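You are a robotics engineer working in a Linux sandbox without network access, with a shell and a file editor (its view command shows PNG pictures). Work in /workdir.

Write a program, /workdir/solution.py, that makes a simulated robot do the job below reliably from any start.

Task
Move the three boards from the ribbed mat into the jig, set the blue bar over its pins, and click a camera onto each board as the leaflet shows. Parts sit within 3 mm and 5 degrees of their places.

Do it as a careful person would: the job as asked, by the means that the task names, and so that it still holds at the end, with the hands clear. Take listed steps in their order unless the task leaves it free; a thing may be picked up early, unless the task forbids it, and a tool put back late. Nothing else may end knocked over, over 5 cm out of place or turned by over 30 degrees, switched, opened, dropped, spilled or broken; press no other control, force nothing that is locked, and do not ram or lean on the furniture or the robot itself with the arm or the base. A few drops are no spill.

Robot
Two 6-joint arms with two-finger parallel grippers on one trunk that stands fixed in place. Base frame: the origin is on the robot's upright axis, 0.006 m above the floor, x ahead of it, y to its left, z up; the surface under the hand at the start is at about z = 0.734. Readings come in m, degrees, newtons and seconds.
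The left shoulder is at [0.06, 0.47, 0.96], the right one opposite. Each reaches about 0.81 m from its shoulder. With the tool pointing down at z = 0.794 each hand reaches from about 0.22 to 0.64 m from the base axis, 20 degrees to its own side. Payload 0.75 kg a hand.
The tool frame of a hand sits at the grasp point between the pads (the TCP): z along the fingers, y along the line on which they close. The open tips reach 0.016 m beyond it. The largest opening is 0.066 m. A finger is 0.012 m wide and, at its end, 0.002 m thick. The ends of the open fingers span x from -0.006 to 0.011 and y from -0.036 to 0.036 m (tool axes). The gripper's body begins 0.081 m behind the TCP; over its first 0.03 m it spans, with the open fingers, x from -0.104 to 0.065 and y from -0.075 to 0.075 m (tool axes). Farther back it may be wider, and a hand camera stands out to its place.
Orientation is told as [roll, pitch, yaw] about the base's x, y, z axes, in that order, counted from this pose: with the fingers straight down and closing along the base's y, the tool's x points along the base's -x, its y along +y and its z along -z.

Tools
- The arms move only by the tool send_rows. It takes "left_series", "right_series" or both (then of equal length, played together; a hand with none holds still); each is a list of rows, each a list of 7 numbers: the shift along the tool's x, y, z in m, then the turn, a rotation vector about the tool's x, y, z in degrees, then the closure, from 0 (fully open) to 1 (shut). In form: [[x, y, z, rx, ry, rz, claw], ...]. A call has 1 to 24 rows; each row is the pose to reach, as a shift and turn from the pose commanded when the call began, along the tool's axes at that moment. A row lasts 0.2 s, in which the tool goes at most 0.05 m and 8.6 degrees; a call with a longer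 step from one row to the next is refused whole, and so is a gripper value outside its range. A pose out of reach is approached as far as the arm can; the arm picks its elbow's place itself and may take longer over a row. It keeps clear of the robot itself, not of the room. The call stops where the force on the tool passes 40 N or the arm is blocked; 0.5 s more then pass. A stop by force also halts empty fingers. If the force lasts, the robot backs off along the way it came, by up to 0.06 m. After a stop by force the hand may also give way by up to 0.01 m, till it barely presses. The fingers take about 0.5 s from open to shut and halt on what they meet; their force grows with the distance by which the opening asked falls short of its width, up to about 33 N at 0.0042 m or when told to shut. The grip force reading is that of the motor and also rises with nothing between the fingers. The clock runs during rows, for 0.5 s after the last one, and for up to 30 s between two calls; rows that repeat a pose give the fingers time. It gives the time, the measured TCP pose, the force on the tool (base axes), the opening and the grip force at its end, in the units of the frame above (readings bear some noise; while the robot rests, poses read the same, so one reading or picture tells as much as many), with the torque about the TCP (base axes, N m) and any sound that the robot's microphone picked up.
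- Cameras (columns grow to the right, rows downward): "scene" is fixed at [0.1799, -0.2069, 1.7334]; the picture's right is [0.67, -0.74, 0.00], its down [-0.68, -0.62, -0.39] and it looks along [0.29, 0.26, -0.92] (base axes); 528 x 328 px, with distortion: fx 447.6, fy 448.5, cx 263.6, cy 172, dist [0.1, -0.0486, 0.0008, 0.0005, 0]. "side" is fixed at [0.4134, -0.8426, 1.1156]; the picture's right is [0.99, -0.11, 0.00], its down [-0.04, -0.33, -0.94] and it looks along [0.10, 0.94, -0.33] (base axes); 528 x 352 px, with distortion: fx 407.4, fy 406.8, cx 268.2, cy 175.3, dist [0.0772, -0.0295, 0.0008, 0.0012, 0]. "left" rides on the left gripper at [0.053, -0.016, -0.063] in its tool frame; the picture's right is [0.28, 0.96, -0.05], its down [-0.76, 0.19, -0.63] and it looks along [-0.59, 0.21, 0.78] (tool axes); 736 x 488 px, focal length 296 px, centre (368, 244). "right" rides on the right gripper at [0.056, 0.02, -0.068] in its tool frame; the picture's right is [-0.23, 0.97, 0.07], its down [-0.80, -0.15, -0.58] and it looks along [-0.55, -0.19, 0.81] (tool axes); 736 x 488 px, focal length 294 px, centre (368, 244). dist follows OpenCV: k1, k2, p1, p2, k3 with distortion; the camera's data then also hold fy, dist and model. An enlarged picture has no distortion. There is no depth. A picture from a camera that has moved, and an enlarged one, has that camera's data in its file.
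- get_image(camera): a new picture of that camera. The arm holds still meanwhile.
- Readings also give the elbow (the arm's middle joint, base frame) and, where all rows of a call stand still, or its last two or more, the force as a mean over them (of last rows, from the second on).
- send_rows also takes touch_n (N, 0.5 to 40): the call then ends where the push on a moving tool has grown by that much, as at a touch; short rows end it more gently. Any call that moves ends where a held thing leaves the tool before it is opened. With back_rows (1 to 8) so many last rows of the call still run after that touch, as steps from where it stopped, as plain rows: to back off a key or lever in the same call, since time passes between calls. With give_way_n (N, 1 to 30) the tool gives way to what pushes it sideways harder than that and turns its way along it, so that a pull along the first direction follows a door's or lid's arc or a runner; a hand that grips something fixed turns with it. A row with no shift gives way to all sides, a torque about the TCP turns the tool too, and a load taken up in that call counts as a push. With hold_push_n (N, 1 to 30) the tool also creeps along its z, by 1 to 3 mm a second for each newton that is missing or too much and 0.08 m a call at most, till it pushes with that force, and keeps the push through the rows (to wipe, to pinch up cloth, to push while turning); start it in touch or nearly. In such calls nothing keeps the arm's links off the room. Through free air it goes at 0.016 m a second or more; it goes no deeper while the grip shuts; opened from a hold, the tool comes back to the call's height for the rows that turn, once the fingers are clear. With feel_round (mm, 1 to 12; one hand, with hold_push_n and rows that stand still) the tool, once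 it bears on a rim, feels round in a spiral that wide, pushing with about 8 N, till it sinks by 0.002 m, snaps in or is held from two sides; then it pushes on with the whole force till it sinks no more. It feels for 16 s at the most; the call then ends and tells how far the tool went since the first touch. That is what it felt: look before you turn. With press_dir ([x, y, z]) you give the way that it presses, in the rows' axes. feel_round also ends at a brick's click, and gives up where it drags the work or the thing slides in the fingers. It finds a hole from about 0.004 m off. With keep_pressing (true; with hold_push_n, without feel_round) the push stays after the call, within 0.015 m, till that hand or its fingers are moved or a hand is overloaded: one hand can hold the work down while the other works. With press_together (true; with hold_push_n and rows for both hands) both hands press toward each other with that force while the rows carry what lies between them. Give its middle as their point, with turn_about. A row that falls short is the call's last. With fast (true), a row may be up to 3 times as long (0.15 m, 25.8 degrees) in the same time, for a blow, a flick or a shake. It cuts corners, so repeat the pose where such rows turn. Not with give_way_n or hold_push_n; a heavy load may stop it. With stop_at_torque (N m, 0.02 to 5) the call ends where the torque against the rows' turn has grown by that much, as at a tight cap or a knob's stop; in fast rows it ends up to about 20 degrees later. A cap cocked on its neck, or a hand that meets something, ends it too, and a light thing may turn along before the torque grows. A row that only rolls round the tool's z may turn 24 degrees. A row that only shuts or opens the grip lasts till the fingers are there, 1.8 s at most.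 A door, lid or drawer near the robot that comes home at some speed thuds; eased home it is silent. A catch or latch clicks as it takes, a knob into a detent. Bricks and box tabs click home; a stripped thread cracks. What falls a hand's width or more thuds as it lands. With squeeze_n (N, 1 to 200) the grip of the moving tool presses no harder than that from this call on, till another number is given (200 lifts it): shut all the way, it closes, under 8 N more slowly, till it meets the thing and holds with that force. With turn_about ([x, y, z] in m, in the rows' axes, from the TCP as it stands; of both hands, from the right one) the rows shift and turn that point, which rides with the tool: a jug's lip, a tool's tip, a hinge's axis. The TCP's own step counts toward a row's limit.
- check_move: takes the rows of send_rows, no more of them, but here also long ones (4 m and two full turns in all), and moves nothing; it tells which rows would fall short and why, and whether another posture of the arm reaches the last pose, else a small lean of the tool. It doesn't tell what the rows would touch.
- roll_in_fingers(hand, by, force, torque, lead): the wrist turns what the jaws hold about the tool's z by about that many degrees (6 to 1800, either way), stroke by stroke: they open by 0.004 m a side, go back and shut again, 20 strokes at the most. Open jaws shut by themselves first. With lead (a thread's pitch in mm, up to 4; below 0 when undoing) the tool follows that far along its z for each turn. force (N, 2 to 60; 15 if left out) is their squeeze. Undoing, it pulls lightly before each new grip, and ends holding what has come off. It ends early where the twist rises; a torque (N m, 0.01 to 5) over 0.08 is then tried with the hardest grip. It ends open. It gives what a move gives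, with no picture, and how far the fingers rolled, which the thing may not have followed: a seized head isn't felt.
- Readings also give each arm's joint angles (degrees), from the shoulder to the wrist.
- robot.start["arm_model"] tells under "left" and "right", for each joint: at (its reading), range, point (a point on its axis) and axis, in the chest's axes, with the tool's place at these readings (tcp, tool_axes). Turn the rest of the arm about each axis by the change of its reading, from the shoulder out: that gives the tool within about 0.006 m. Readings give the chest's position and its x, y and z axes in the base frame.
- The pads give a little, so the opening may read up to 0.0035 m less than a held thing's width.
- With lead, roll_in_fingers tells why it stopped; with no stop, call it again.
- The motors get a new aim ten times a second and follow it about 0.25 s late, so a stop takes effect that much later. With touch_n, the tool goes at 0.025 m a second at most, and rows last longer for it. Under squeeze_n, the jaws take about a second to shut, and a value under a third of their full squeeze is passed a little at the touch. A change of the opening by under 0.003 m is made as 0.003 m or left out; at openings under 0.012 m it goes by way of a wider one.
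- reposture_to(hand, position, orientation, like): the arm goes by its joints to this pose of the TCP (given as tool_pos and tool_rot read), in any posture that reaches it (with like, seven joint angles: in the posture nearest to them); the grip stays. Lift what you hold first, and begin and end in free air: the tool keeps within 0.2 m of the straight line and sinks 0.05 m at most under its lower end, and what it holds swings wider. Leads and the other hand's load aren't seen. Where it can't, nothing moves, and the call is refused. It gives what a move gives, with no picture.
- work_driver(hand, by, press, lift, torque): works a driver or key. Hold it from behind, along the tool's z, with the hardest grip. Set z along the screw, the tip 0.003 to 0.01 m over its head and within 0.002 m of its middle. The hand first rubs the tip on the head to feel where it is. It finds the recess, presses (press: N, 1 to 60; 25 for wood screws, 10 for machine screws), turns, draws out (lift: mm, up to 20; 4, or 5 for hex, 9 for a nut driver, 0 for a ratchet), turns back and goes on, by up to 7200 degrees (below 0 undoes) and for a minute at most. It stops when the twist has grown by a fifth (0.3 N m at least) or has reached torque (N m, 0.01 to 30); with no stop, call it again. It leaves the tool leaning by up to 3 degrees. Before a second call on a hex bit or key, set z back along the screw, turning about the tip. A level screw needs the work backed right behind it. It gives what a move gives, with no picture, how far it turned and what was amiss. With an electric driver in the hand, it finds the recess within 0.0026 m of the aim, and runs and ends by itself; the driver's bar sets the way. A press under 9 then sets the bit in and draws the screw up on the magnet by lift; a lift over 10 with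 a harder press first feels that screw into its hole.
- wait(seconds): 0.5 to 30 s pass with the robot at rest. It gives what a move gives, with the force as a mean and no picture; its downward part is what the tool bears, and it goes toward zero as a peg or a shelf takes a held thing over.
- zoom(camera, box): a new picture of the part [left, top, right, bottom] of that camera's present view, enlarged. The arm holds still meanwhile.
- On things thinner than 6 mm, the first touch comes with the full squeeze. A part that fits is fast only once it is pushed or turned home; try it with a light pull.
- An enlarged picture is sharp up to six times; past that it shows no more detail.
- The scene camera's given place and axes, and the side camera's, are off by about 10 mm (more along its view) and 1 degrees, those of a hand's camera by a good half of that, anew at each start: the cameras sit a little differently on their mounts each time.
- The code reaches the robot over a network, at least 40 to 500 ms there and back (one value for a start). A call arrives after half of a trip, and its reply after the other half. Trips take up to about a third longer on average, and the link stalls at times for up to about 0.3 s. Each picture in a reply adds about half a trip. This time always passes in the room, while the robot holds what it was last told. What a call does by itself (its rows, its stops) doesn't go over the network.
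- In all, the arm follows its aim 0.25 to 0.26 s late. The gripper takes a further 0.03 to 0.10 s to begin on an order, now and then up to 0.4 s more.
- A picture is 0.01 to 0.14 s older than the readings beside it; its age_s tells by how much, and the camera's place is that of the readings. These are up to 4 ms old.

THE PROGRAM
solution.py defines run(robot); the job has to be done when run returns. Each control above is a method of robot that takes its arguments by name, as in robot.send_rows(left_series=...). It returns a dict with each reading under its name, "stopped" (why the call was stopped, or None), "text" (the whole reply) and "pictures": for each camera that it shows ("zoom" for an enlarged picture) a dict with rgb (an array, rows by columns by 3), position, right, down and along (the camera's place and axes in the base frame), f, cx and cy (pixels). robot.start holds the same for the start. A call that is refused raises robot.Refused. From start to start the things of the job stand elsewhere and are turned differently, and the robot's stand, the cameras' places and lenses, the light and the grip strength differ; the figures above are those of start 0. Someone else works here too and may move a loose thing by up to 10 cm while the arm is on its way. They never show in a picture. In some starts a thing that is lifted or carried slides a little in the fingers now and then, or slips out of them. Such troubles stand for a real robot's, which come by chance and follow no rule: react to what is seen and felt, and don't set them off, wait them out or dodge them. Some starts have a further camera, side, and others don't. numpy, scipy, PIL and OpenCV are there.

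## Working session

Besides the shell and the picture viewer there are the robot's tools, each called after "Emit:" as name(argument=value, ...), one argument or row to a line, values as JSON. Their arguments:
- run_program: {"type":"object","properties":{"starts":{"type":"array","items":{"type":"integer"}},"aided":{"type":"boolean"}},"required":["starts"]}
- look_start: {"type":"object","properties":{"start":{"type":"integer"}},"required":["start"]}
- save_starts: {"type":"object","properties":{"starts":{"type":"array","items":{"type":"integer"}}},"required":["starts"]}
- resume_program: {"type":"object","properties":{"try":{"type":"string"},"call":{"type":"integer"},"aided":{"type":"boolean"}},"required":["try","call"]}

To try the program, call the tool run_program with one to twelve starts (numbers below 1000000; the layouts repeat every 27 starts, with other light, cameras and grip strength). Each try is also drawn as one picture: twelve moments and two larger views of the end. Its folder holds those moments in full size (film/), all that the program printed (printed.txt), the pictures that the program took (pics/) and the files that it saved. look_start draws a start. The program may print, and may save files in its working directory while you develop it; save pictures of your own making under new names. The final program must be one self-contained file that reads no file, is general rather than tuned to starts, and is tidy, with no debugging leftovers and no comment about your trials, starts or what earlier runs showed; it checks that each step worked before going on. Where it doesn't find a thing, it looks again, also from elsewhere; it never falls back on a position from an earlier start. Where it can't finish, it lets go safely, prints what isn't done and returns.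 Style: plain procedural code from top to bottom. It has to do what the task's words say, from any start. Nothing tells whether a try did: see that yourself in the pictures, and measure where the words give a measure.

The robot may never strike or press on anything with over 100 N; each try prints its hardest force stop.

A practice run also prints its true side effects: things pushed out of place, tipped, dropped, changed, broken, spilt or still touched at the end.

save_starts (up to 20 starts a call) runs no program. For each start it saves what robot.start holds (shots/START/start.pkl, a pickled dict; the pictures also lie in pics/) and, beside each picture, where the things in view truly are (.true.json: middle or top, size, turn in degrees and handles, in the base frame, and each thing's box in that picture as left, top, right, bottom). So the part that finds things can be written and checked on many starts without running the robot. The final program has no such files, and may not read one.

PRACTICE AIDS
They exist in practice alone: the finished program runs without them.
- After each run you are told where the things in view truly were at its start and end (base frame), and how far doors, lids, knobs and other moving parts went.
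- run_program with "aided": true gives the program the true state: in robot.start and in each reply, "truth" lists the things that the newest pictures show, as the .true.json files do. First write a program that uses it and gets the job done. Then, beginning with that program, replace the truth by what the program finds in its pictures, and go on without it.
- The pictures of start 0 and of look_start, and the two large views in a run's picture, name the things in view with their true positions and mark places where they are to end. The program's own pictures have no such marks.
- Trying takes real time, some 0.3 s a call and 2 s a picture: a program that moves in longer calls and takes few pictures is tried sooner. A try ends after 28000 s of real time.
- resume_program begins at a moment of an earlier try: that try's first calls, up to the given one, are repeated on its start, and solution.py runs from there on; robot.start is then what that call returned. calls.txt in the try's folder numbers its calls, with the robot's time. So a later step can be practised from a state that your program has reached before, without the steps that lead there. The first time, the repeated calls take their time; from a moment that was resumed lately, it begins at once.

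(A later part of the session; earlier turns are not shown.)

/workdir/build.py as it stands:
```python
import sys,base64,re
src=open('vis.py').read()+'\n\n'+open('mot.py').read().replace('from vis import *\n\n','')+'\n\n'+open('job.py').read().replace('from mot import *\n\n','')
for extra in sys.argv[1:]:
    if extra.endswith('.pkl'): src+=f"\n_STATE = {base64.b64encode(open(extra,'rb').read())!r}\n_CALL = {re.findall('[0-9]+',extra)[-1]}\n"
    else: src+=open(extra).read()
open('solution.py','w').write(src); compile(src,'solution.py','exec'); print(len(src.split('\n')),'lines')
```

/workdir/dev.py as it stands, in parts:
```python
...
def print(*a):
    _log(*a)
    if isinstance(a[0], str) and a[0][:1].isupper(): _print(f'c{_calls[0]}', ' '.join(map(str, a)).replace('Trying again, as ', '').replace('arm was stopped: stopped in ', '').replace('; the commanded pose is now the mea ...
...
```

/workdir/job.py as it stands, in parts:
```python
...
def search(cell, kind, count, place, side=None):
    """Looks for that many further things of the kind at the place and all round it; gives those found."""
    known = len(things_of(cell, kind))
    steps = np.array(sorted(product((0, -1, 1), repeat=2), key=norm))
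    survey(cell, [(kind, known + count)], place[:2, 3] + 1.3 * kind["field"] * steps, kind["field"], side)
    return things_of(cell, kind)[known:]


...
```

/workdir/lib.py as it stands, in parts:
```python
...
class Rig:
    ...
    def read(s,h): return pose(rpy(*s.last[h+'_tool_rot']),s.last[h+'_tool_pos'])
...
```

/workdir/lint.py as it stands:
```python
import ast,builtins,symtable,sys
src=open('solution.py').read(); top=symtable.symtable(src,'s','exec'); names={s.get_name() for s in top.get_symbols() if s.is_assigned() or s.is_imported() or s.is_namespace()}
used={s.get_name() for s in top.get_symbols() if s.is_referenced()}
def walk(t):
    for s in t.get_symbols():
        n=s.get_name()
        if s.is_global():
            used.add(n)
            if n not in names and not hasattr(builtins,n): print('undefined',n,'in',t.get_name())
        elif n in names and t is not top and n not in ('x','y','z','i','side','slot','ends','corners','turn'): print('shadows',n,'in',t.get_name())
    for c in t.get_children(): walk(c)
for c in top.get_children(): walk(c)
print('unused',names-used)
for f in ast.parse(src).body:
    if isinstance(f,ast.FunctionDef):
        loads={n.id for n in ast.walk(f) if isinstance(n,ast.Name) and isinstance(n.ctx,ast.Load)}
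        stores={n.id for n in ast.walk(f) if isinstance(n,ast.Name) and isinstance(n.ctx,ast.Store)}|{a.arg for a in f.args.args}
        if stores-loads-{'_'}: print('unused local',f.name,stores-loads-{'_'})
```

```bash
cd /workdir && cat mot.py
```

```text
from vis import *

# ---------------------------------------------------------------- the arms
# Hand poses are those of the middle of the finger tips, with the axes of the tool. An arm's record holds where its
# "hand" is read, the "aim" it was last given, a learnt "trim" for its joints and its camera's "mount" on the hand.

TIP = pose((2.05, 0, 16))
DOWN = pose(turn=(0, 180, 0))
SHOULDERS = {"left": np.array([60, 470, 960]), "right": np.array([60, -470, 960])}
OTHER = {"left": "right", "right": "left"}
UPPER_ARM, FOREARM, WRIST = 305.8, 300.0, pose((0, 0, 199.7)) @ TIP
WIDEST = 66
SHOULDER_STOP = 81.2
FINGER_ROOT = np.array([(-26, 5, -53), (-26, 30, -53), (8, 5, -62), (8, 30, -62),
                        (10, 5, -85), (10, 48, -85), (-26, 5, -100), (-26, 48, -100)])
STIFFNESS = np.array([43, 240, 230, 65, 85, 10])  # of the joints, in N m per radian


class Mishap(Exception):
    """A step did not work out."""


def wrist_of(side, hands):
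    return (hands @ inv(WRIST))[..., :3, 3] - SHOULDERS[side]


def joints_for(side, hands):
    x, y, z = wrist_of(side, hands).T
    cosine = (x * x + y * y + z * z - UPPER_ARM ** 2 - FOREARM ** 2) / (2 * UPPER_ARM * FOREARM)
    swing, bend = np.arctan2(y, x), np.arccos(np.clip(cosine, -1, 1))
    lift = np.arctan2(np.hypot(x, y), z) - np.arctan2(FOREARM * np.sin(bend), UPPER_ARM + FOREARM * np.cos(bend))
    wrist = Rotation.from_euler("ZY", np.c_[swing, lift + bend]).inv() * Rotation.from_matrix(hands[:, :3, :3])
    return np.degrees(np.c_[swing, lift, bend, wrist.as_euler("ZYZ")])


def hand_at(side, q):
    return (pose(SHOULDERS[side], (0, 0, q[0])) @ pose(turn=(0, q[1], 0)) @ pose((0, 0, UPPER_ARM), (0, q[2], 0))
            @ pose((0, 0, FOREARM), (0, 0, q[3])) @ pose(turn=(0, q[4], 0)) @ pose(turn=(0, 0, q[5])) @ WRIST)


def spare_reach(side, hands):
    """How far each hand pose is from the arm's limits, in about mm."""
    q = joints_for(side, hands)
    return np.min([598 - norm(wrist_of(side, hands), axis=1), 2 * (81 - q[:, 1]),
                   2 * (q[:, 4] - 12), 2 * (124 - q[:, 4]), 2 * (172 - abs(q[:, 5]))], axis=0)


def note(arm, reply):
    side = arm["side"]
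    turn = Rotation.from_euler("xyz", reply[side + "_tool_rot"], degrees=True).as_rotvec(degrees=True)
    arm["hand"] = pose(1000 * np.array(reply[side + "_tool_pos"]), turn) @ DOWN @ TIP
    arm["width"] = 1000 * reply[side + "_width"]
    arm["reply"] = reply


def give(q):
    """How far the joints sag under the arm's weight, and how far friction holds them back."""
    out = UPPER_ARM * np.sin(np.radians(q[1])) + FOREARM * np.sin(np.radians(q[1] + q[2]))
    return np.array([0, out / 380, .5, 0, .1, 0]), np.array([.27, out / 640, .45, .03, .05, .15])


def joints_now(arm):
    return joints_for(arm["side"], arm["hand"][None])[0]


def call(arm, control, **arguments):
    try:
        return getattr(arm["robot"], control)(**arguments)
    except arm["robot"].Refused as refusal:
        raise Mishap(f"the robot refused a call: {refusal}") from None


def take_aim(arm):
    """Gives the arm an absolute aim where it stands, from which later rows are counted."""
    side, last = arm["side"], arm["reply"]
    reply = call(arm, "reposture_to", hand=side, position=list(last[side + "_tool_pos"]),
                 orientation=list(last[side + "_tool_rot"]), like=list(last[side + "_joint angles"]))
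    arm["aim"], arm["trim"] = arm["hand"], np.zeros(6)
    note(arm, reply)


def send(arm, aims, **options):
    for first in range(0, len(aims), 24):
        steps = [TIP @ inv(arm["aim"]) @ aim @ inv(TIP) for aim in aims[first:first + 24]]
        rows = [[*(step[:3, 3] / 1000).tolist(), *turn_of(step).tolist(), arm["claw"]] for step in steps]
        note(arm, call(arm, "send_rows", **{arm["side"] + "_series": rows}, **options))
        arm["aim"] = aims[first:first + 24][-1]
        arm["heard"] += arm["reply"]["text"]
        arm["stops"] = arm["stops"] + 1 if arm["reply"]["stopped"] else 0
        if arm["stops"]:
            arm["aim"] = arm["hand"]
            raise Mishap(f"the {arm['side']} arm was stopped: {arm['reply']['stopped']}")


def drive(arm, angles, step, free=True):
    """Leads the joints through the angles, aimed ahead by their sag and friction; in free air it learns the rest."""
    side, start = arm["side"], joints_now(arm)
    ways = np.clip(np.diff([start, *angles], axis=0) * len(angles) / 0.03, -1, 1)
    aims = [arm["aim"]]
    for q, way in zip(angles, ways):
        sag, friction = give(q)
        aim = q + arm["trim"] - sag + friction * way
        aim[1] = min(aim[1], SHOULDER_STOP)
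        aims += between(aims[-1], hand_at(side, aim), step)
    send(arm, aims[1:] + aims[-1:] * 3)
    if free and aim[1] < SHOULDER_STOP:
        reached = joints_now(arm)
        lead = angles[-1] + friction * ways[-1] - reached
        turned = (reached - start) * ways[-1] > 0.12
        due = np.where(turned, friction * ways[-1], np.clip(lead, -friction, friction))
        arm["trim"] += 0.3 * np.clip(lead - due, -1, 1)


def glide(arm, *goals):
    hands = [hand for start, end in zip((arm["hand"], *goals), goals) for hand in between(start, end, 6)]
    drive(arm, joints_for(arm["side"], np.array(hands)), 12)


def nudge(arm, goal, free=True):
    """A short exact move: the sticky swing and elbow joints rest, so the hand may tilt a little."""
    side, q, moving = arm["side"], joints_now(arm), [1, 3, 4, 5]
    start = q.copy()
    for _ in range(3):
        hands = [hand_at(side, angles) for angles in (q, *(q + 0.1 * np.eye(6)[moving]))]
        misses = np.array([[*(goal - hand)[:3, 3], turn_of(goal @ inv(hand))[2]] for hand in hands])
        q[moving] += 0.1 * np.linalg.solve((misses[0] - misses[1:]).T, misses[0])
    if q[1] > start[1] - 0.1:
        q[1] = max(q[1], start[1] + 0.03)
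    drive(arm, [q], 1, free)


def bear_down(arm, force):
    """Aims the soft joints so far past where they stand that the finger tips press straight down with the force."""
    q = joints_now(arm)
    heights = np.array([hand_at(arm["side"], angles)[2, 3] for angles in (q, *(q + np.eye(6)))])
    levers = (heights[0] - heights[1:]) / np.radians(1) / 1000
    drive(arm, [q + np.degrees(force * levers / STIFFNESS)], 4, free=False)


def rattle(arm, radius):
    """Circles and twists the hand a little as it bears down, so that what it holds slides off a chamfer."""
    position, upright = arm["aim"][:3, 3], pose(turn=turn_of(arm["aim"]))
    circles = [pose(position + radius * np.array([np.cos(angle), np.sin(angle), 0]),
                    (0, 0, radius / 3 * np.sin(1.5 * angle))) @ upright for angle in np.arange(16) * np.pi / 4]
    send(arm, circles + [arm["aim"]] * 2)


def between(start, end, step, spin=0):
    """Poses on the straight way to end; the turn about the vertical is made spin whole turns longer."""
    change = Rotation.from_matrix(end[:3, :3] @ start[:3, :3].T).as_quat(canonical=True)
    yaw = 2 * np.degrees(np.arctan2(change[2], change[3])) + 360 * spin
    tilt = turn_of(pose(turn=(0, 0, -yaw)) @ end @ inv(start))
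    shift = end[:3, 3] - start[:3, 3]
    count = int(max(norm(shift) / step, np.hypot(yaw, norm(tilt)) / 6)) + 1
    upright = pose(turn=turn_of(start))
    return [pose(start[:3, 3] + k * shift, (0, 0, k * yaw)) @ pose(turn=k * tilt) @ upright
            for k in np.arange(1, count + 1) / count]


def open_to(arm, width):
    """Sets the opening that the fingers take during the next move."""
    arm["claw"] = float(np.clip(1 - width / WIDEST, 0, 1))


def set_opening(arm, width, **options):
    open_to(arm, width)
    send(arm, [arm["aim"]] * 3, **options)


def loosen(arm, width):
    """Opens the fingers a little and leaves them so; repeated rows would take them by way of a wider opening."""
    for _ in range(3):
        if arm["width"] < width - 2:
            open_to(arm, width)
            send(arm, [arm["aim"]])
    open_to(arm, arm["width"])


# ---------------------------------------------------------------- the hand cameras


def hide(view, points):
    """Leaves out the part of the view that a body with these corners covers."""
    hull = cv2.convexHull(np.int32(pixels(view, apply(inv(view["pose"]), points))))
    cv2.fillConvexPoly(view["open"], hull, 0)


def finger_corners(width, side, depths):
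    return np.array([(x, side * (width / 2 + y), -d) for d in depths
                     for x in (5.3 + .2 * d, -5.3 - .353 * d) for y in (.096 * d - .3, 1.9 + .45 * d)])


def hide_fingers(view, arm):
    for side in (1, -1):
        hide(view, apply(arm["hand"], finger_corners(arm["width"], side, (-.3, 70))))
        hide(view, apply(arm["hand"], (FINGER_ROOT + (0, arm["width"] / 2, 0)) * (1, side, 1)))


def blank_view(arm):
    """The part of its view that the fingers leave to the hand's camera, without a picture."""
    view = {**arm["lens"], "pose": arm["hand"] @ arm["mount"], "open": arm["lens"]["open"].copy()}
    hide_fingers(view, arm)
    return view


def look(arm, points=None, fingers=False):
    """A picture of the hand's camera, enlarged to the points if there are any."""
    camera, lens = arm["hand"] @ arm["mount"], arm["lens"]
    if points is None:
        picture = call(arm, "get_image", camera=arm["side"])["pictures"][arm["side"]]
    else:
        size = np.array(lens["open"].shape[::-1])
        at = np.clip(pixels(lens, apply(inv(camera), points)), 0, size)
        extent = size * np.clip((np.ptp(at, axis=0) / size).max(), 1 / 6, 1)
        corner = np.clip((at.min(0) + at.max(0) - extent) / 2, 0, size - extent)
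        box = np.r_[corner, corner + extent].tolist()
        picture = call(arm, "zoom", camera=arm["side"], box=box)["pictures"]["zoom"]
    view = {**make_view(picture), "pose": camera}
    if not fingers:
        hide_fingers(view, arm)
    return view


def calibrate(arm):
    """Finds the camera's true place on the hand from the outline of the fingers; tells whether they were made out."""
    given = arm["hand"] @ inv(TIP)
    shape, leeway = fingers_shape(arm["width"]), (6, 6, 8, .3, .3, .3)
    wide = look(arm, fingers=True)
    tool, _ = best_of(fit([(wide, shape)], given, (12, 10, 8, 6, 4, 3, 2, 1), leeway, given @ pose(shift))
                      for shift in product((-15, -5, 5, 15), repeat=3))
    close = look(arm, apply(tool, shape[shape[:, 2] > 0, :3]), fingers=True)
    tool, share = fit([(wide, shape), (close, shape)], given, (1, .6, .4, .3), leeway, tool)
    if share > 0.6:
        arm["mount"] = inv(tool @ TIP) @ wide["pose"]
    return share > 0.6


def make_arm(robot, side):
    arm = {"robot": robot, "side": side, "claw": 0.0, "heard": "", "stops": 0,
           "lens": make_view(robot.start["pictures"][side])}
    note(arm, robot.start)
    arm["mount"] = inv(arm["hand"]) @ arm["lens"]["pose"]
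    return arm
```

```bash
cd /workdir && cat x_mix.py; cat x_lay.py; ls runs | tail -30; ls keep | tail -30; cat dev.py
```

```text
def tamp(*a): pass
def _run(robot):
    global tilted_seat
    cell = restore(robot)
    camera = next(t for t in cell["things"] if "grip" in t); arm = cell["arms"][camera["side"]]; jig = cell["jig"]
    n = sum("seat" in t for t in things_of(cell, CAMERA)); sign = -1 if arm["side"] == "left" else 1
    board = next(b for b in things_of(cell, BOARD) if distance(b["seat"], IN_SLOT[n]) < 9)
    seat = board["seat"] @ ON_BOARD; camera["kind"] = CAMERA_ON_BOARD
    grip = make_grips((0, 0, 1.4), (45,), flips=(180,))[0]
    for roll, yaw in ((10, 3), (7, 8), (3, 13)) * 9:
        def tilted_seat(cell, thing, seat): return seat @ pose(turn=(0, 0, sign * yaw)) @ pose(turn=(sign * roll, 0, 0))
        try:
            if "grip" not in camera: grasp(cell, arm, camera, off_centre(camera, jig["place"] @ seat) @ grip)
            goal = bring_over(cell, arm, camera, seat)
            hover(arm, camera, jig, seat, goal)
            hand = plumb(arm, jig["place"], pose((0, -sign * .4, 1)) @ goal @ camera["grip"])
            close_in(arm, raised(hand, 3.5), 0.6, 0.6)
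            nudge(arm, hand, free=False)
            held = seat_offset(arm, camera, jig, seat, 3); spare = spare_reach(arm["side"], arm["hand"][None])
            let_go(arm, camera)
            ok = on_seat(cell, arm, camera, seat, 25)
            off = inv(jig["place"] @ seat) @ camera["place"]
            _log("RES", roll, yaw, spare, "held", held[:3, 3], turn_of(held), "->", off[:3, 3], f"{yaw_of(off):.1f}")
            if not ok: raise Mishap("off")
        except Mishap as m:
            _log("RES", roll, yaw, m)
            if snapped(arm): break
            found = recover(cell, arm, camera)
            if not found: break
            camera = found[0]


def tamp(*a): raise Mishap("no tamp")
def _run(robot):
    cell = restore(robot)
    for a in cell["arms"].values(): take_aim(a)
    camera = next(t for t in cell["things"] if "grip" in t); arm = cell["arms"][camera["side"]]; jig = cell["jig"]
    n = sum("seat" in t for t in things_of(cell, CAMERA))
    board = next(b for b in things_of(cell, BOARD) if distance(b["seat"], IN_SLOT[n]) < 9)
    global TRIES
    TRIES = 8
    bring(cell, CAMERA, [board["seat"] @ ON_BOARD], [camera])
104_start205
104_start206
104_start207
104_start208
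104_start209
104_start210
105_start211
105_start212
105_start213
105_start214
105_start215
105_start216
105_start217
105_start219
105_start220
105_start224
105_start229
105_start231
106_start213
107_start213
108_start213
109_start213
110_start213
111_start213
112_start213
113_start213
114_start231
115_start213
116_start213
117_start213
101_start164
102_start164
103_start170
104_start195
104_start196
104_start198
104_start199
104_start201
104_start203
104_start205
104_start206
104_start207
104_start208
104_start209
104_start210
105_start211
105_start212
105_start213
105_start214
105_start215
105_start216
105_start217
105_start219
105_start220
105_start224
105_start229
105_start231
back
search
tilt


# ======== development hooks
import sys as _sys, pickle as _pickle, os as _os, traceback as _tb, time as _time
np.set_printoptions(suppress=True, precision=1, linewidth=200)
_n = [0]; _calls = [0]; _os.makedirs('ov', exist_ok=True)
_home_in = home_in
def _draw(view, shape, place, reach):
    im = np.clip(view['rgb'], 0, 255).astype(np.uint8); im[view['open'] == 0] = im[view['open'] == 0] // 2 + np.uint8((40, 0, 0))
    pts, edge, across, found = match_edges(view, shape, place, reach)
    if len(pts):
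        at = pixels(view, apply(inv(view['pose']) @ place, pts)); good = found & (abs(((at - edge) * across).sum(1)) < 1.3)
        for (x, y), g in zip(at, good): cv2.circle(im, (int(round(x * 8)), int(round(y * 8))), 10, (0, 255, 0) if g else (255, 0, 255), -1, 16, 3)
    return im
def home_in(view, kind, guess, reach, twist):
    stages = kind['stages']; place, share = _home_in(view, kind, guess, reach, twist); _n[0] += 1; d = inv(guess[0]) @ place
    f = _sys._getframe(); names = []
    while f: names.append(f.f_code.co_name); f = f.f_back
    who = '<'.join([x for x in names[1:7] if x not in ('sight', 'locate', 'run', '_run', 'bring', 'seat_offset', 'check_seat')][:1])
    _log(f"  #{_n[0]} c{_calls[0]} {kind['name']}{kind['width'] if 'righted' in kind else 'B' if kind is CAMERA_ON_BACK else ''} {who} r{reach} q{share:.2f} d{d[:3, 3]} {turn_of(d)}")
    cv2.imwrite(f'ov/{_n[0]}.jpg', _draw(view, shape_from(apply(inv(place), view['pose'][:3, 3]), stages[-1][0], kind), place, stages[-1][1])[..., ::-1])
    _pickle.dump((dict(view, rgb=cv2.imencode('.png', np.clip(view['rgb'] + .5, 0, 255).astype(np.uint8))[1], open=cv2.imencode('.png', view['open'])[1]), kind if kind['name'] == 'jig' or 'righted' in kind or kind is CAMERA_ON_BACK else kind['name'], guess, reach, twist, None, place, share), open(f'ov/{_n[0]}.pkl', 'wb'))
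    return place, share
def _log(*a):
    with open('log.txt', 'a') as f: _print(*a, file=f)
_print = print
def print(*a):
    _log(*a)
    if isinstance(a[0], str) and a[0][:1].isupper(): _print(f'c{_calls[0]}', ' '.join(map(str, a)).replace('Trying again, as ', '').replace('arm was stopped: stopped in ', '').replace('; the commanded pose is now the measured one', '')[:100])
_drive = drive; _moves = []
def drive(arm, angles, step, free=True):
    m = dict(side=arm['side'], q0=joints_now(arm), want=np.array(angles), step=step, free=free, aim0=arm['aim'], trim=arm['trim'].copy(), hold='grip' in str([t.keys() for t in _cell.get('things', [])]))
    _drive(arm, angles, step, free); m.update(q1=joints_now(arm), aim1=arm['aim']); _moves.append(m); _pickle.dump(_moves, open('moves.pkl', 'wb'))
_cell = {}
_set_up = set_up
def set_up(cell):
    global _cell
    _cell = cell; _set_up(cell)
_nudge = nudge
def nudge(arm, goal, free=True):
    d = (goal - arm['hand'])[:3, 3]; _nudge(arm, goal, free)
    _log(f"    nudge c{_calls[0]} {d} miss {(arm['hand'] - goal)[:3, 3]} spare {spare_reach(arm['side'], arm['hand'][None])} F{arm['reply'][arm['side'] + '_contact_force']} w{arm['width']:.1f}")
class _Robot:
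    def __init__(s, r): s.r = r; s.start = r.start; s.Refused = r.Refused
    def __getattr__(s, k):
        def call(**kw):
            _calls[0] += 1; rep = getattr(s.r, k)(**kw)
            extra = [l for l in rep['text'].split('\n') if any(w in l.lower() for w in ('sound', 'heard', 'click', 'thud'))]
            if extra or rep.get('stopped'): _log('    !!', _calls[0], extra, rep.get('stopped'))
            return rep
        return call
KINDS = {k['name']: k for k in (BOARD, BAR, CAMERA, JIG, REST)}
def checkpoint(cell, label=''):
    state = dict(cell, jig=None, things=[dict(t, kind=t['kind']['name'], **({'stages': t['kind']['stages'], 'covers': t['kind']['covers']} if t['kind']['name'] == 'jig' else {})) for t in cell['things']],
                 arms={s: {k: v for k, v in a.items() if k not in ('robot', 'lens', 'reply', 'view')} | {'lens': {'f': a['lens']['f'], 'centre': a['lens']['centre'], 'shape': a['lens']['open'].shape}} for s, a in cell['arms'].items()})
    _pickle.dump(state, open(f'state{_calls[0]}.pkl', 'wb')); _log(f'== state {_calls[0]} {label} cpu {_time.process_time():.0f}')
def restore(robot):
    global _cell
    import base64
    cell = _cell = _pickle.loads(base64.b64decode(_STATE)); _calls[0] = _CALL
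    for t in cell['things']: t['kind'] = dict(JIG, stages=t.pop('stages'), covers=t.pop('covers')) if 'stages' in t else KINDS[t['kind']]
    for a in cell['arms'].values():
        a['robot'] = robot; a['stops'] = 0; a['lens']['open'] = np.ones(a['lens']['shape'], np.uint8)
    cell['jig'] = things_of(cell, JIG)[0]
    for t in cell['things']: t['old'] = 'seat' in t
    reply = robot.wait(seconds=0.5)
    for a in cell['arms'].values(): note(a, reply)
    return cell
_bring = bring
_settled = settled
def settled(jig, t): return t if t.get('old') else _settled(jig, t)
_search = search
def search(cell, kind, count, *a): return [] if count == 4 and things_of(cell, kind) else _search(cell, kind, count, *a)
def bring(cell, kind, *a):
    done = [t for t in things_of(cell, kind) if t.get('old') and distance(t['seat'], a[0][0]) < 10]
    if done and len(a) == 1: return done[0]
    held = [t for t in things_of(cell, kind) if 'grip' in t]
    if held: a = a[0], held
    checkpoint(cell, kind['name']); return _bring(cell, kind, *a)
_set_in = set_in
def set_in(cell, *a):
    checkpoint(cell, 'set_in'); return _set_in(cell, *a)
_click_on = click_on
def click_on(cell, *a):
    checkpoint(cell, 'click_on'); return _click_on(cell, *a)
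_tamp = tamp
def tamp(cell, *a):
    checkpoint(cell, 'tamp'); return _tamp(cell, *a)
_bring_over = bring_over
def bring_over(cell, arm, thing, seat):
    g = _bring_over(cell, arm, thing, seat); _log('tilt', turn_of(inv(seat) @ g), 'gripforce', arm['reply'][arm['side'] + '_grasp_force'], 'corner', min((apply(thing['grip'], (x, 0, 0)) for x in (-5, 5)), key=lambda p: p[2])); return g
_run = run
def run(robot):
    t = _time.time()
    try: _run(_Robot(robot))
    except Exception: _log(_tb.format_exc()); _print(_tb.format_exc()[-300:])
    _print('real', round(_time.time() - t), 'cpu', round(_time.process_time()))
_s = [0]
def snap(arm, cam='side', size=110, dz=-20):
    r = arm['robot']
    try: p = r.get_image(camera=cam)['pictures'][cam]
    except Exception: cam = 'scene'; p = r.get_image(camera=cam)['pictures'][cam]
    v = make_view(p); loc = apply(inv(v['pose']), arm['hand'][:3, 3] + (0, 0, dz)); u = pixels(v, loc); h, w = p['rgb'].shape[:2]
    e = np.array([1, h / w]) * max(size * v['f'] / loc[2], w / 12); c = np.clip(u - e, 0, np.array([w, h]) - 2 * e)
    im = r.zoom(camera=cam, box=[*c.tolist(), *(c + 2 * e).tolist()])['pictures']['zoom']['rgb']; _s[0] += 1
    cv2.imwrite(f'ov/{1000 + _s[0]}.jpg', im[..., ::-1]); _log(f'  snap {1000 + _s[0]}')

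_seat_offset = seat_offset
def seat_offset(arm, thing, *a):
    d = _seat_offset(arm, thing, *a); _log(_sys._getframe(1).f_code.co_name if 'grip' in thing else 'check', thing['kind']['name'], d[:3, 3], turn_of(d)); return d
_rattle = rattle
def rattle(arm, r):
    z = arm['hand'][:3, 3]; _rattle(arm, r); _log(f"    rattle c{_calls[0]} {r:.1f} moved {arm['hand'][:3, 3] - z}")
_fit = fit
def fit(sights, *a):
    r = _fit(sights, *a)
    if len(sights) == 2: _log(f'calibrate q{r[1]:.2f}')
    return r
_glide = glide
def glide(arm, *goals):
    z = arm['hand'][:3, 3]; _glide(arm, *goals)
    if _sys._getframe(1).f_code.co_name == 'let_go' and arm['width'] < 14.5: _log(f"    out c{_calls[0]} moved {arm['hand'][:3, 3] - z} F{arm['reply'][arm['side'] + '_contact_force']} w{arm['width']:.1f} g{arm['reply'][arm['side'] + '_grasp_force']}")
_plan = plan
def plan(cell, thing, seats):
    way = _plan(cell, thing, seats); g = way['grip']
    _log('plan', thing['kind']['name'], thing['place'][:3, 3], f"cost {way['cost']:.1f}", way['side'], f"lean {np.degrees(np.arctan2(g[0, 2], -g[2, 2])):.0f}", 'flip' if g[0, 0] > 0 else 'normal', ('spot', way['spot'][:3, 3].round().tolist(), round(yaw_of(way['spot']))) if 'spot' in way else '')
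    return way
_bear_down = bear_down
def bear_down(arm, force):
    z = arm['hand'][:3, 3]; _bear_down(arm, force)
    if force: _log(f"    press c{_calls[0]} {force:.0f} moved {arm['hand'][:3, 3] - z} F{arm['reply'][arm['side'] + '_contact_force']} q{joints_now(arm)[1:3]} w{arm['width']:.1f}")
_on_seat = on_seat
def on_seat(cell, arm, thing, seat, *a):
    if _sys._getframe(1).f_locals.get('camera', {}).get('old'): return True
    return _on_seat(cell, arm, thing, seat, *a)
_send = send
def send(arm, aims, **o):
    z = arm['hand'][:3, 3]
    try: _send(arm, aims, **o)
    finally:
        if _sys._getframe(1).f_code.co_name in ('loosen', 'slip_out'): _log(f"    {_sys._getframe(1).f_code.co_name} c{_calls[0]} moved {arm['hand'][:3, 3] - z} F{arm['reply'][arm['side'] + '_contact_force']} w{arm['width']:.1f} g{arm['reply'][arm['side'] + '_grasp_force']}")
```

```bash
cd /workdir && for r in 111_start213 112_start213 113_start213 114_start231; do echo == $r; grep RES runs/$r/log.txt | cut -c1-170 | head -30; done; echo; cat brief.sh; cat lg.sh; cat kp.sh
```

```text
== 111_start213
== 112_start213
RES 10 3 [7.4] held [-0.5 -1.1  2.7] [-9.7 -0.2 -3.6] -> [-0.3 -0.1  1. ] -1.6
RES 7 8 [5.] held [-0.5 -1.6  2. ] [-7.   0.8 -8.3] -> [-0.  -0.6  0.7] -0.0
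RES 3 13 [10.1] held [-0.3 -1.8  2.5] [ -4.2   0.1 -13.3] -> [-0.4 -1.2  1. ] -10.1
RES 10 3 [6.2] held [-0.2 -1.3  2.8] [-10.3  -1.3  -3.8] -> [0.  0.  0.9] 5.1
RES 7 8 [4.8] held [0.1 1.2 2.5] [-7.  -3.3 -9.1] -> [-0.2 -1.2  0.2] -14.2
RES 3 13 the camera snapped in under the closing fingers
== 113_start213
== 114_start231

grep -E "^(plan|Trying|Giving|Not done|Done|check|tilt|==|The hands|Traceback)|!!" keep/$1/log.txt | cut -c1-150
awk -v a=$2 -v b=$3 '{ if (match($0, / c[0-9]+ /)) c = substr($0, RSTART + 2, RLENGTH - 3) + 0; if (c >= a && c <= b) print }' keep/$1/log.txt | cut -c1-160
for d in runs/$1_start*; do n=$(basename $d); mkdir -p keep/$n; cp -r $d/ov $d/*.pkl $d/*.txt keep/$n/ 2>/dev/null; done
```

```bash
cd /workdir && for r in keep/099* keep/104* keep/105*; do echo "$r $(grep -c '^tilt' $r/log.txt) $(grep -A0 -E '^tilt|^check camera|snap' $r/log.txt | awk '/^tilt/{t=$0} /^check camera/{print}' | wc -l) lay: $(grep '^tilt' $r/log.txt | tail -n +5 | sed 's/gripforce.*//; s/tilt //' | tr -d '\n' | tr -s ' ' | cut -c1-200)"; done
```

```text
keep/099_start138 8 3 lay: [0. 0. 0.] [-1.5 -4. -1. ] [ 3. -4. 1.] [0. 0. 0.] 
keep/099_start139 8 5 lay: [0. 0. 0.] [-8. -0. -0.] [-4.5 0. -1. ] [-1.5 4. -0. ] 
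keep/099_start162 10 3 lay: [0. 0. 0.] [ 3. -4. 1.] [0. 0. 0.] [0. 0. 0.] [ 0. 4. -0.] [ 0. -4. 0.] 
keep/099_start163 7 4 lay: [-4.5 -4. -1. ] [0. 0. 0.] [ 0. 0. -0.] 
keep/099_start164 12 3 lay: [ 1.5 -0. -0. ] [0. 0. 0.] [0. 0. 0.] [0. 0. 0.] [0. 0. 0.] [0. 0. 0.] [0. 0. 0.] [ 0. 0. -0.] 
keep/099_start167 7 3 lay: [0. 0. 0.] [-3. -4. -1.] [ 1.5 -4. 0. ] 
keep/099_start170 8 3 lay: [0. 0. 0.] [0. 0. 0.] [0. 0. 0.] [0. 0. 0.] 
keep/099_start173 7 3 lay: [-1.5 0. 0. ] [0. 0. 0.] [0. 0. 0.] 
keep/099_start175 9 4 lay: [0. 0. 0.] [ 8. -8. -0.] [ 4.5 -4. 1. ] [0. 0. 0.] [0. 0. 0.] 
keep/099_start177 15 12 lay: [ 0. 0. -0.] [10. -4. -0.] [10. -4. -0.] [10. -8. -0.] [-12. -4. 0.] [ 8. -4. -0.] [10. -4. -0.] [10. -8. -0.] [ 8. -4. -0.] [12. -4. -0.] [ 0. -4. 0.] 
keep/099_start186 10 4 lay: [0. 0. 0.] [0. 0. 0.] [-12. -8. -0.] [-10. -0. -0.] [ 0. 0. -0.] [ 0. -4. 0.] 
keep/099_start188 8 4 lay: [ 0. 0. -0.] [ 3. -4. 1.] [ 4.5 -4. 1. ] [ 0. -8. 0.] 
keep/104_start195 7 3 lay: [0. 0. 0.] [-0. -4. 0.] [ 0. -8. 0.] 
keep/104_start196 7 3 lay: [0. 0. 0.] [ 0. 0. -0.] [ 0. -4. 0.] 
keep/104_start198 7 3 lay: [ 3. -4. 1.] [ 0. 0. -0.] [ 0. 0. -0.] 
keep/104_start199 8 3 lay: [ 0. -4. 0.] [0. 0. 0.] [0. 0. 0.] [ 0. 0. -0.] 
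keep/104_start201 7 3 lay: [0. 0. 0.] [0. 0. 0.] [ 0. 0. -0.] 
keep/104_start203 7 3 lay: [ 3. -8. 0.] [ 0. 0. -0.] [ 0. 0. -0.] 
keep/104_start205 7 3 lay: [4.5 0. 1. ] [0. 0. 0.] [ 0. 0. -0.] 
keep/104_start206 7 3 lay: [-1.5 -4. -1. ] [ 0. 0. -0.] [0. 0. 0.] 
keep/104_start207 7 3 lay: [ 0. 0. -0.] [ 0. 0. -0.] [-0. -4. -0.] 
keep/104_start208 7 3 lay: [-1.5 0. -1. ] [0. 0. 0.] [0. 0. 0.] 
keep/104_start209 8 3 lay: [0. 0. 0.] [-1.5 -4. 0. ] [ 1.6 -8. 1. ] [ 0. -8. 0.] 
keep/104_start210 7 3 lay: [ 0. 0. -0.] [ 0. 0. -0.] [0. 0. 0.] 
keep/105_start211 7 4 lay: [ 1.5 0. -0. ] [-0. -4. -0.] [0. 0. 0.] 
keep/105_start212 7 3 lay: [0. 0. 0.] [0. 0. 0.] [0. 0. 0.] 
keep/105_start213 11 6 lay: [-10. -8. -0.] [-8. -0. -0.] [-10. -0. 0.] [-12. -0. 0.] [-14. -8. -0.] [-12. -8. -0.] [-8. -0. -0.] 
keep/105_start214 7 3 lay: [-0. -4. -0.] [0. 0. 0.] [0. 0. 0.] 
keep/105_start215 7 3 lay: [0. 0. 0.] [ 4.5 -4. 1. ] [ 0. -4. 0.] 
keep/105_start216 8 3 lay: [0. 0. 0.] [ 3. -4. 1.] [ 0. -4. -0.] [-0. -4. -0.] 
keep/105_start217 7 3 lay: [-4.5 -4. -1. ] [0. 0. 0.] [ 0. 0. -0.] 
keep/105_start219 8 3 lay: [-3. -4. -1.] [ 3. -4. 1.] [0. 0. 0.] [ 0. 0. -0.] 
keep/105_start220 7 4 lay: [0. 0. 0.] [-8. 0. -0.] [ 0. 4. -0.] 
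keep/105_start224 7 3 lay: [0. 0. 0.] [ 0. 0. -0.] [ 0. 0. -0.] 
keep/105_start229 8 4 lay: [0. 0. 0.] [ 8. -8. 0.] [ 4.5 -4. 1. ] [ 0. 0. -0.] 
keep/105_start231 11 7 lay: [0. 0. 0.] [12. -8. 0.] [14. -8. 0.] [10. -4. 0.] [-0. -4. -0.] [0. 0. 0.] [0. 0. 0.] 
```

```bash
cd /workdir && for r in 099_start139 105_start220 099_start175 105_start229 099_start177 105_start231 099_start186 105_start213; do echo "== $r"; python - <<EOF
import re
L=open('keep/$r/log.txt').read().split('\n')
t=None
for i,l in enumerate(L):
    if l.startswith('tilt'):
        v=[float(x) for x in re.search(r'\[(.*?)\]',l).group(1).split()]; t=v if abs(v[0])>5 and 'corner' in l else None; ns=[]
    elif t and 'nudge' in l: ns.append(l)
    elif t and l.startswith('hover camera'): h=l
    elif t and (l.startswith('check camera') or l.startswith('Trying')):
        print(t, len(ns), re.sub(r'\s+',' ',ns[-1].split(' F')[0]) if ns else '', '->', re.sub(r'\s+',' ',l)[:70]); t=None
    elif t and l.startswith('check'): t=None
EOF
done
```

```text
== 099_start139
[-8.0, -0.0, -0.0] 7  nudge c443 [-0.2 0.2 -2.9] miss [ 0. -0.5 1.4] spare [6.1] -> check camera [-0.2 -0.4 0.9] [-0.5 0.3 -5.3]
== 105_start220
[-8.0, 0.0, -0.0] 6  nudge c403 [-0.2 -0.2 -3.4] miss [ 0.4 -0.2 1.4] spare [6.2] -> check camera [ 0.2 -2.4 1. ] [ 0. 0.3 -1.8]
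== 099_start175
[8.0, -8.0, -0.0] 5  nudge c392 [-0.4 -0.4 -3. ] miss [0.6 0.7 3. ] spare [3.7] -> check camera [-5.2 2.6 -0. ] [-1. 0.1 14.6]
== 105_start229
[8.0, -8.0, 0.0] 4  nudge c403 [-0.1 -0.2 -3.6] miss [-0. 0.2 3.1] spare [4.5] -> check camera [-7.1 1.6 0.5] [0. 3.4 5.3]
== 099_start177
[10.0, -4.0, -0.0] 8  nudge c368 [ 0.5 -0.2 -2.6] miss [-0.3 0.4 2. ] spare [1.4] -> check camera [-0.1 1.9 1.5] [-0.4 0.6 19.8]
[10.0, -4.0, -0.0] 5  nudge c409 [ 0.4 -0.3 -2.5] miss [-0. 0.6 1.9] spare [0.8] -> check camera [-0.2 -1.9 1.4] [ 0.1 0.6 -13.7]
[10.0, -8.0, -0.0] 3  nudge c487 [ 0. -0.2 -3.4] miss [0.8 1.2 3.8] spare [0.1] -> check camera [-3.2 -0.7 -0.4] [ 0.5 0.7 -9.5]
[-12.0, -4.0, 0.0] 7  nudge c540 [-0.4 -0.7 -4. ] miss [ 0.4 -0.7 2. ] spare [-0.2] -> check camera [-0.3 0.9 1.1] [-0.2 0.3 10.2]
[8.0, -4.0, -0.0] 11  nudge c595 [ 0.6 0. -2. ] miss [0.1 1. 1.9] spare [-0.6] -> check camera [-0.4 -0.5 1. ] [-0.2 0.7 -4.2]
[10.0, -4.0, -0.0] 8  nudge c642 [ 0.5 -0.4 -1.8] miss [-0.4 0.7 1.6] spare [-0.4] -> check camera [-0.3 -1.9 1.2] [ 0.3 0.5 -13.8]
[10.0, -8.0, -0.0] 8  nudge c729 [-0.4 -0.3 -5.3] miss [0.9 0.8 4.1] spare [4.1] -> check camera [-3.1 -1.3 -0. ] [ 0.4 -1.3 -1.4]
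[8.0, -4.0, -0.0] 4  nudge c771 [-0.4 0.1 -3.9] miss [-0.4 0.9 1.1] spare [0.4] -> check camera [-0.1 -0.8 1.2] [-0. 0.3 -4.2]
[12.0, -4.0, -0.0] 7  nudge c817 [-0.3 0.3 -4. ] miss [-0. 1.5 1.5] spare [-1.3] -> check camera [-0.3 -0.4 1.3] [ 0.1 0.5 -1.7]
== 105_start231
[12.0, -8.0, 0.0] 7  nudge c377 [ 0. -0.3 -4. ] miss [0.5 1.3 3.7] spare [2.4] -> Trying again, as the camera is not seen on its seat
[14.0, -8.0, 0.0] 8  nudge c433 [-0.4 -0.8 -4.1] miss [0.9 1.2 3.8] spare [0.4] -> check camera [-0.3 0.9 1.4] [ 0.2 -0.3 5.8]
[10.0, -4.0, 0.0] 4  nudge c477 [-0.4 -0.1 -3.1] miss [0.3 0.4 1.9] spare [0.3] -> check camera [-0.4 0.1 1.5] [-0. -0.2 0.8]
== 099_start186
[-12.0, -8.0, -0.0] 5  nudge c506 [ 0.1 -0.5 -2.9] miss [ 1.1 -1.3 2.2] spare [4.9] -> Trying again, as the camera is not seen on its seat
[-10.0, -0.0, -0.0] 10  nudge c577 [ 0.5 0.3 -4.4] miss [-0.2 -1. 1.2] spare [3.1] -> check camera [-0.3 -0.2 1.4] [-0. -0.2 -1.7]
== 105_start213
[-10.0, -8.0, -0.0] 8  nudge c361 [ 0.3 -0.1 -3.3] miss [-0. -0.7 1.5] spare [4.] -> check camera [-0.2 -0.4 1.2] [ 0.3 -0.2 -6.3]
[-8.0, -0.0, -0.0] 6  nudge c405 [ 0.4 -0.1 -2.8] miss [-0.9 -0.7 0.1] spare [1.5] -> check camera [-0. -0.3 1.2] [ 0.1 0.1 -4.5]
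[-10.0, -0.0, 0.0] 8  nudge c451 [-0.5 0.3 -5.2] miss [ 1.8 -1.8 8.6] spare [0.8] -> Trying again, as the hand did not get to its goal
[-12.0, -0.0, 0.0] 12  nudge c482 [ 0.2 0.8 -3.4] miss [-0.3 -1.2 1.2] spare [2.9] -> check camera [0.2 0.6 1. ] [-0.1 0.6 4.3]
[-14.0, -8.0, -0.0] 8  nudge c573 [ 0.7 0.6 -3.6] miss [-0.4 -0.7 2.3] spare [5.8] -> check camera [-0.1 1. 1.1] [0.1 0.3 9.7]
[-12.0, -8.0, -0.0] 5  nudge c674 [-0.1 0.4 -2.7] miss [ 0.2 -0.3 1.7] spare [5.2] -> check camera [-0.2 -0.3 1.4] [ 0. -0.2 -3. ]
[-8.0, -0.0, -0.0] 7  nudge c721 [-0.5 -0.1 -3.6] miss [ 1.4 -1.2 6. ] spare [0.8] -> check camera [ 2. -2.5 -0.2] [0.2 0.2 1.5]
```

```bash
cd /workdir && python build.py && python lint.py; wc -l solution.py; ls runs/105_start213 | head -50; ls runs/105_start213/film
```

```text
1522 lines
unused {'run'}
1521 solution.py
calls.txt
film
film.png
log.txt
moves.pkl
ov
pics
printed.txt
solution.py
state112.pkl
state148.pkl
state194.pkl
state21.pkl
state231.pkl
state247.pkl
state291.pkl
state336.pkl
state37.pkl
state392.pkl
state436.pkl
state453.pkl
state550.pkl
state654.pkl
state69.pkl
state707.pkl
state752.pkl
state766.pkl
00_0s.png
01_52s.png
02_110s.png
03_167s.png
04_269s.png
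05_418s.png
06_673s.png
07_872s.png
08_1080s.png
09_1264s.png
10_1561s.png
11_1879s.png
```

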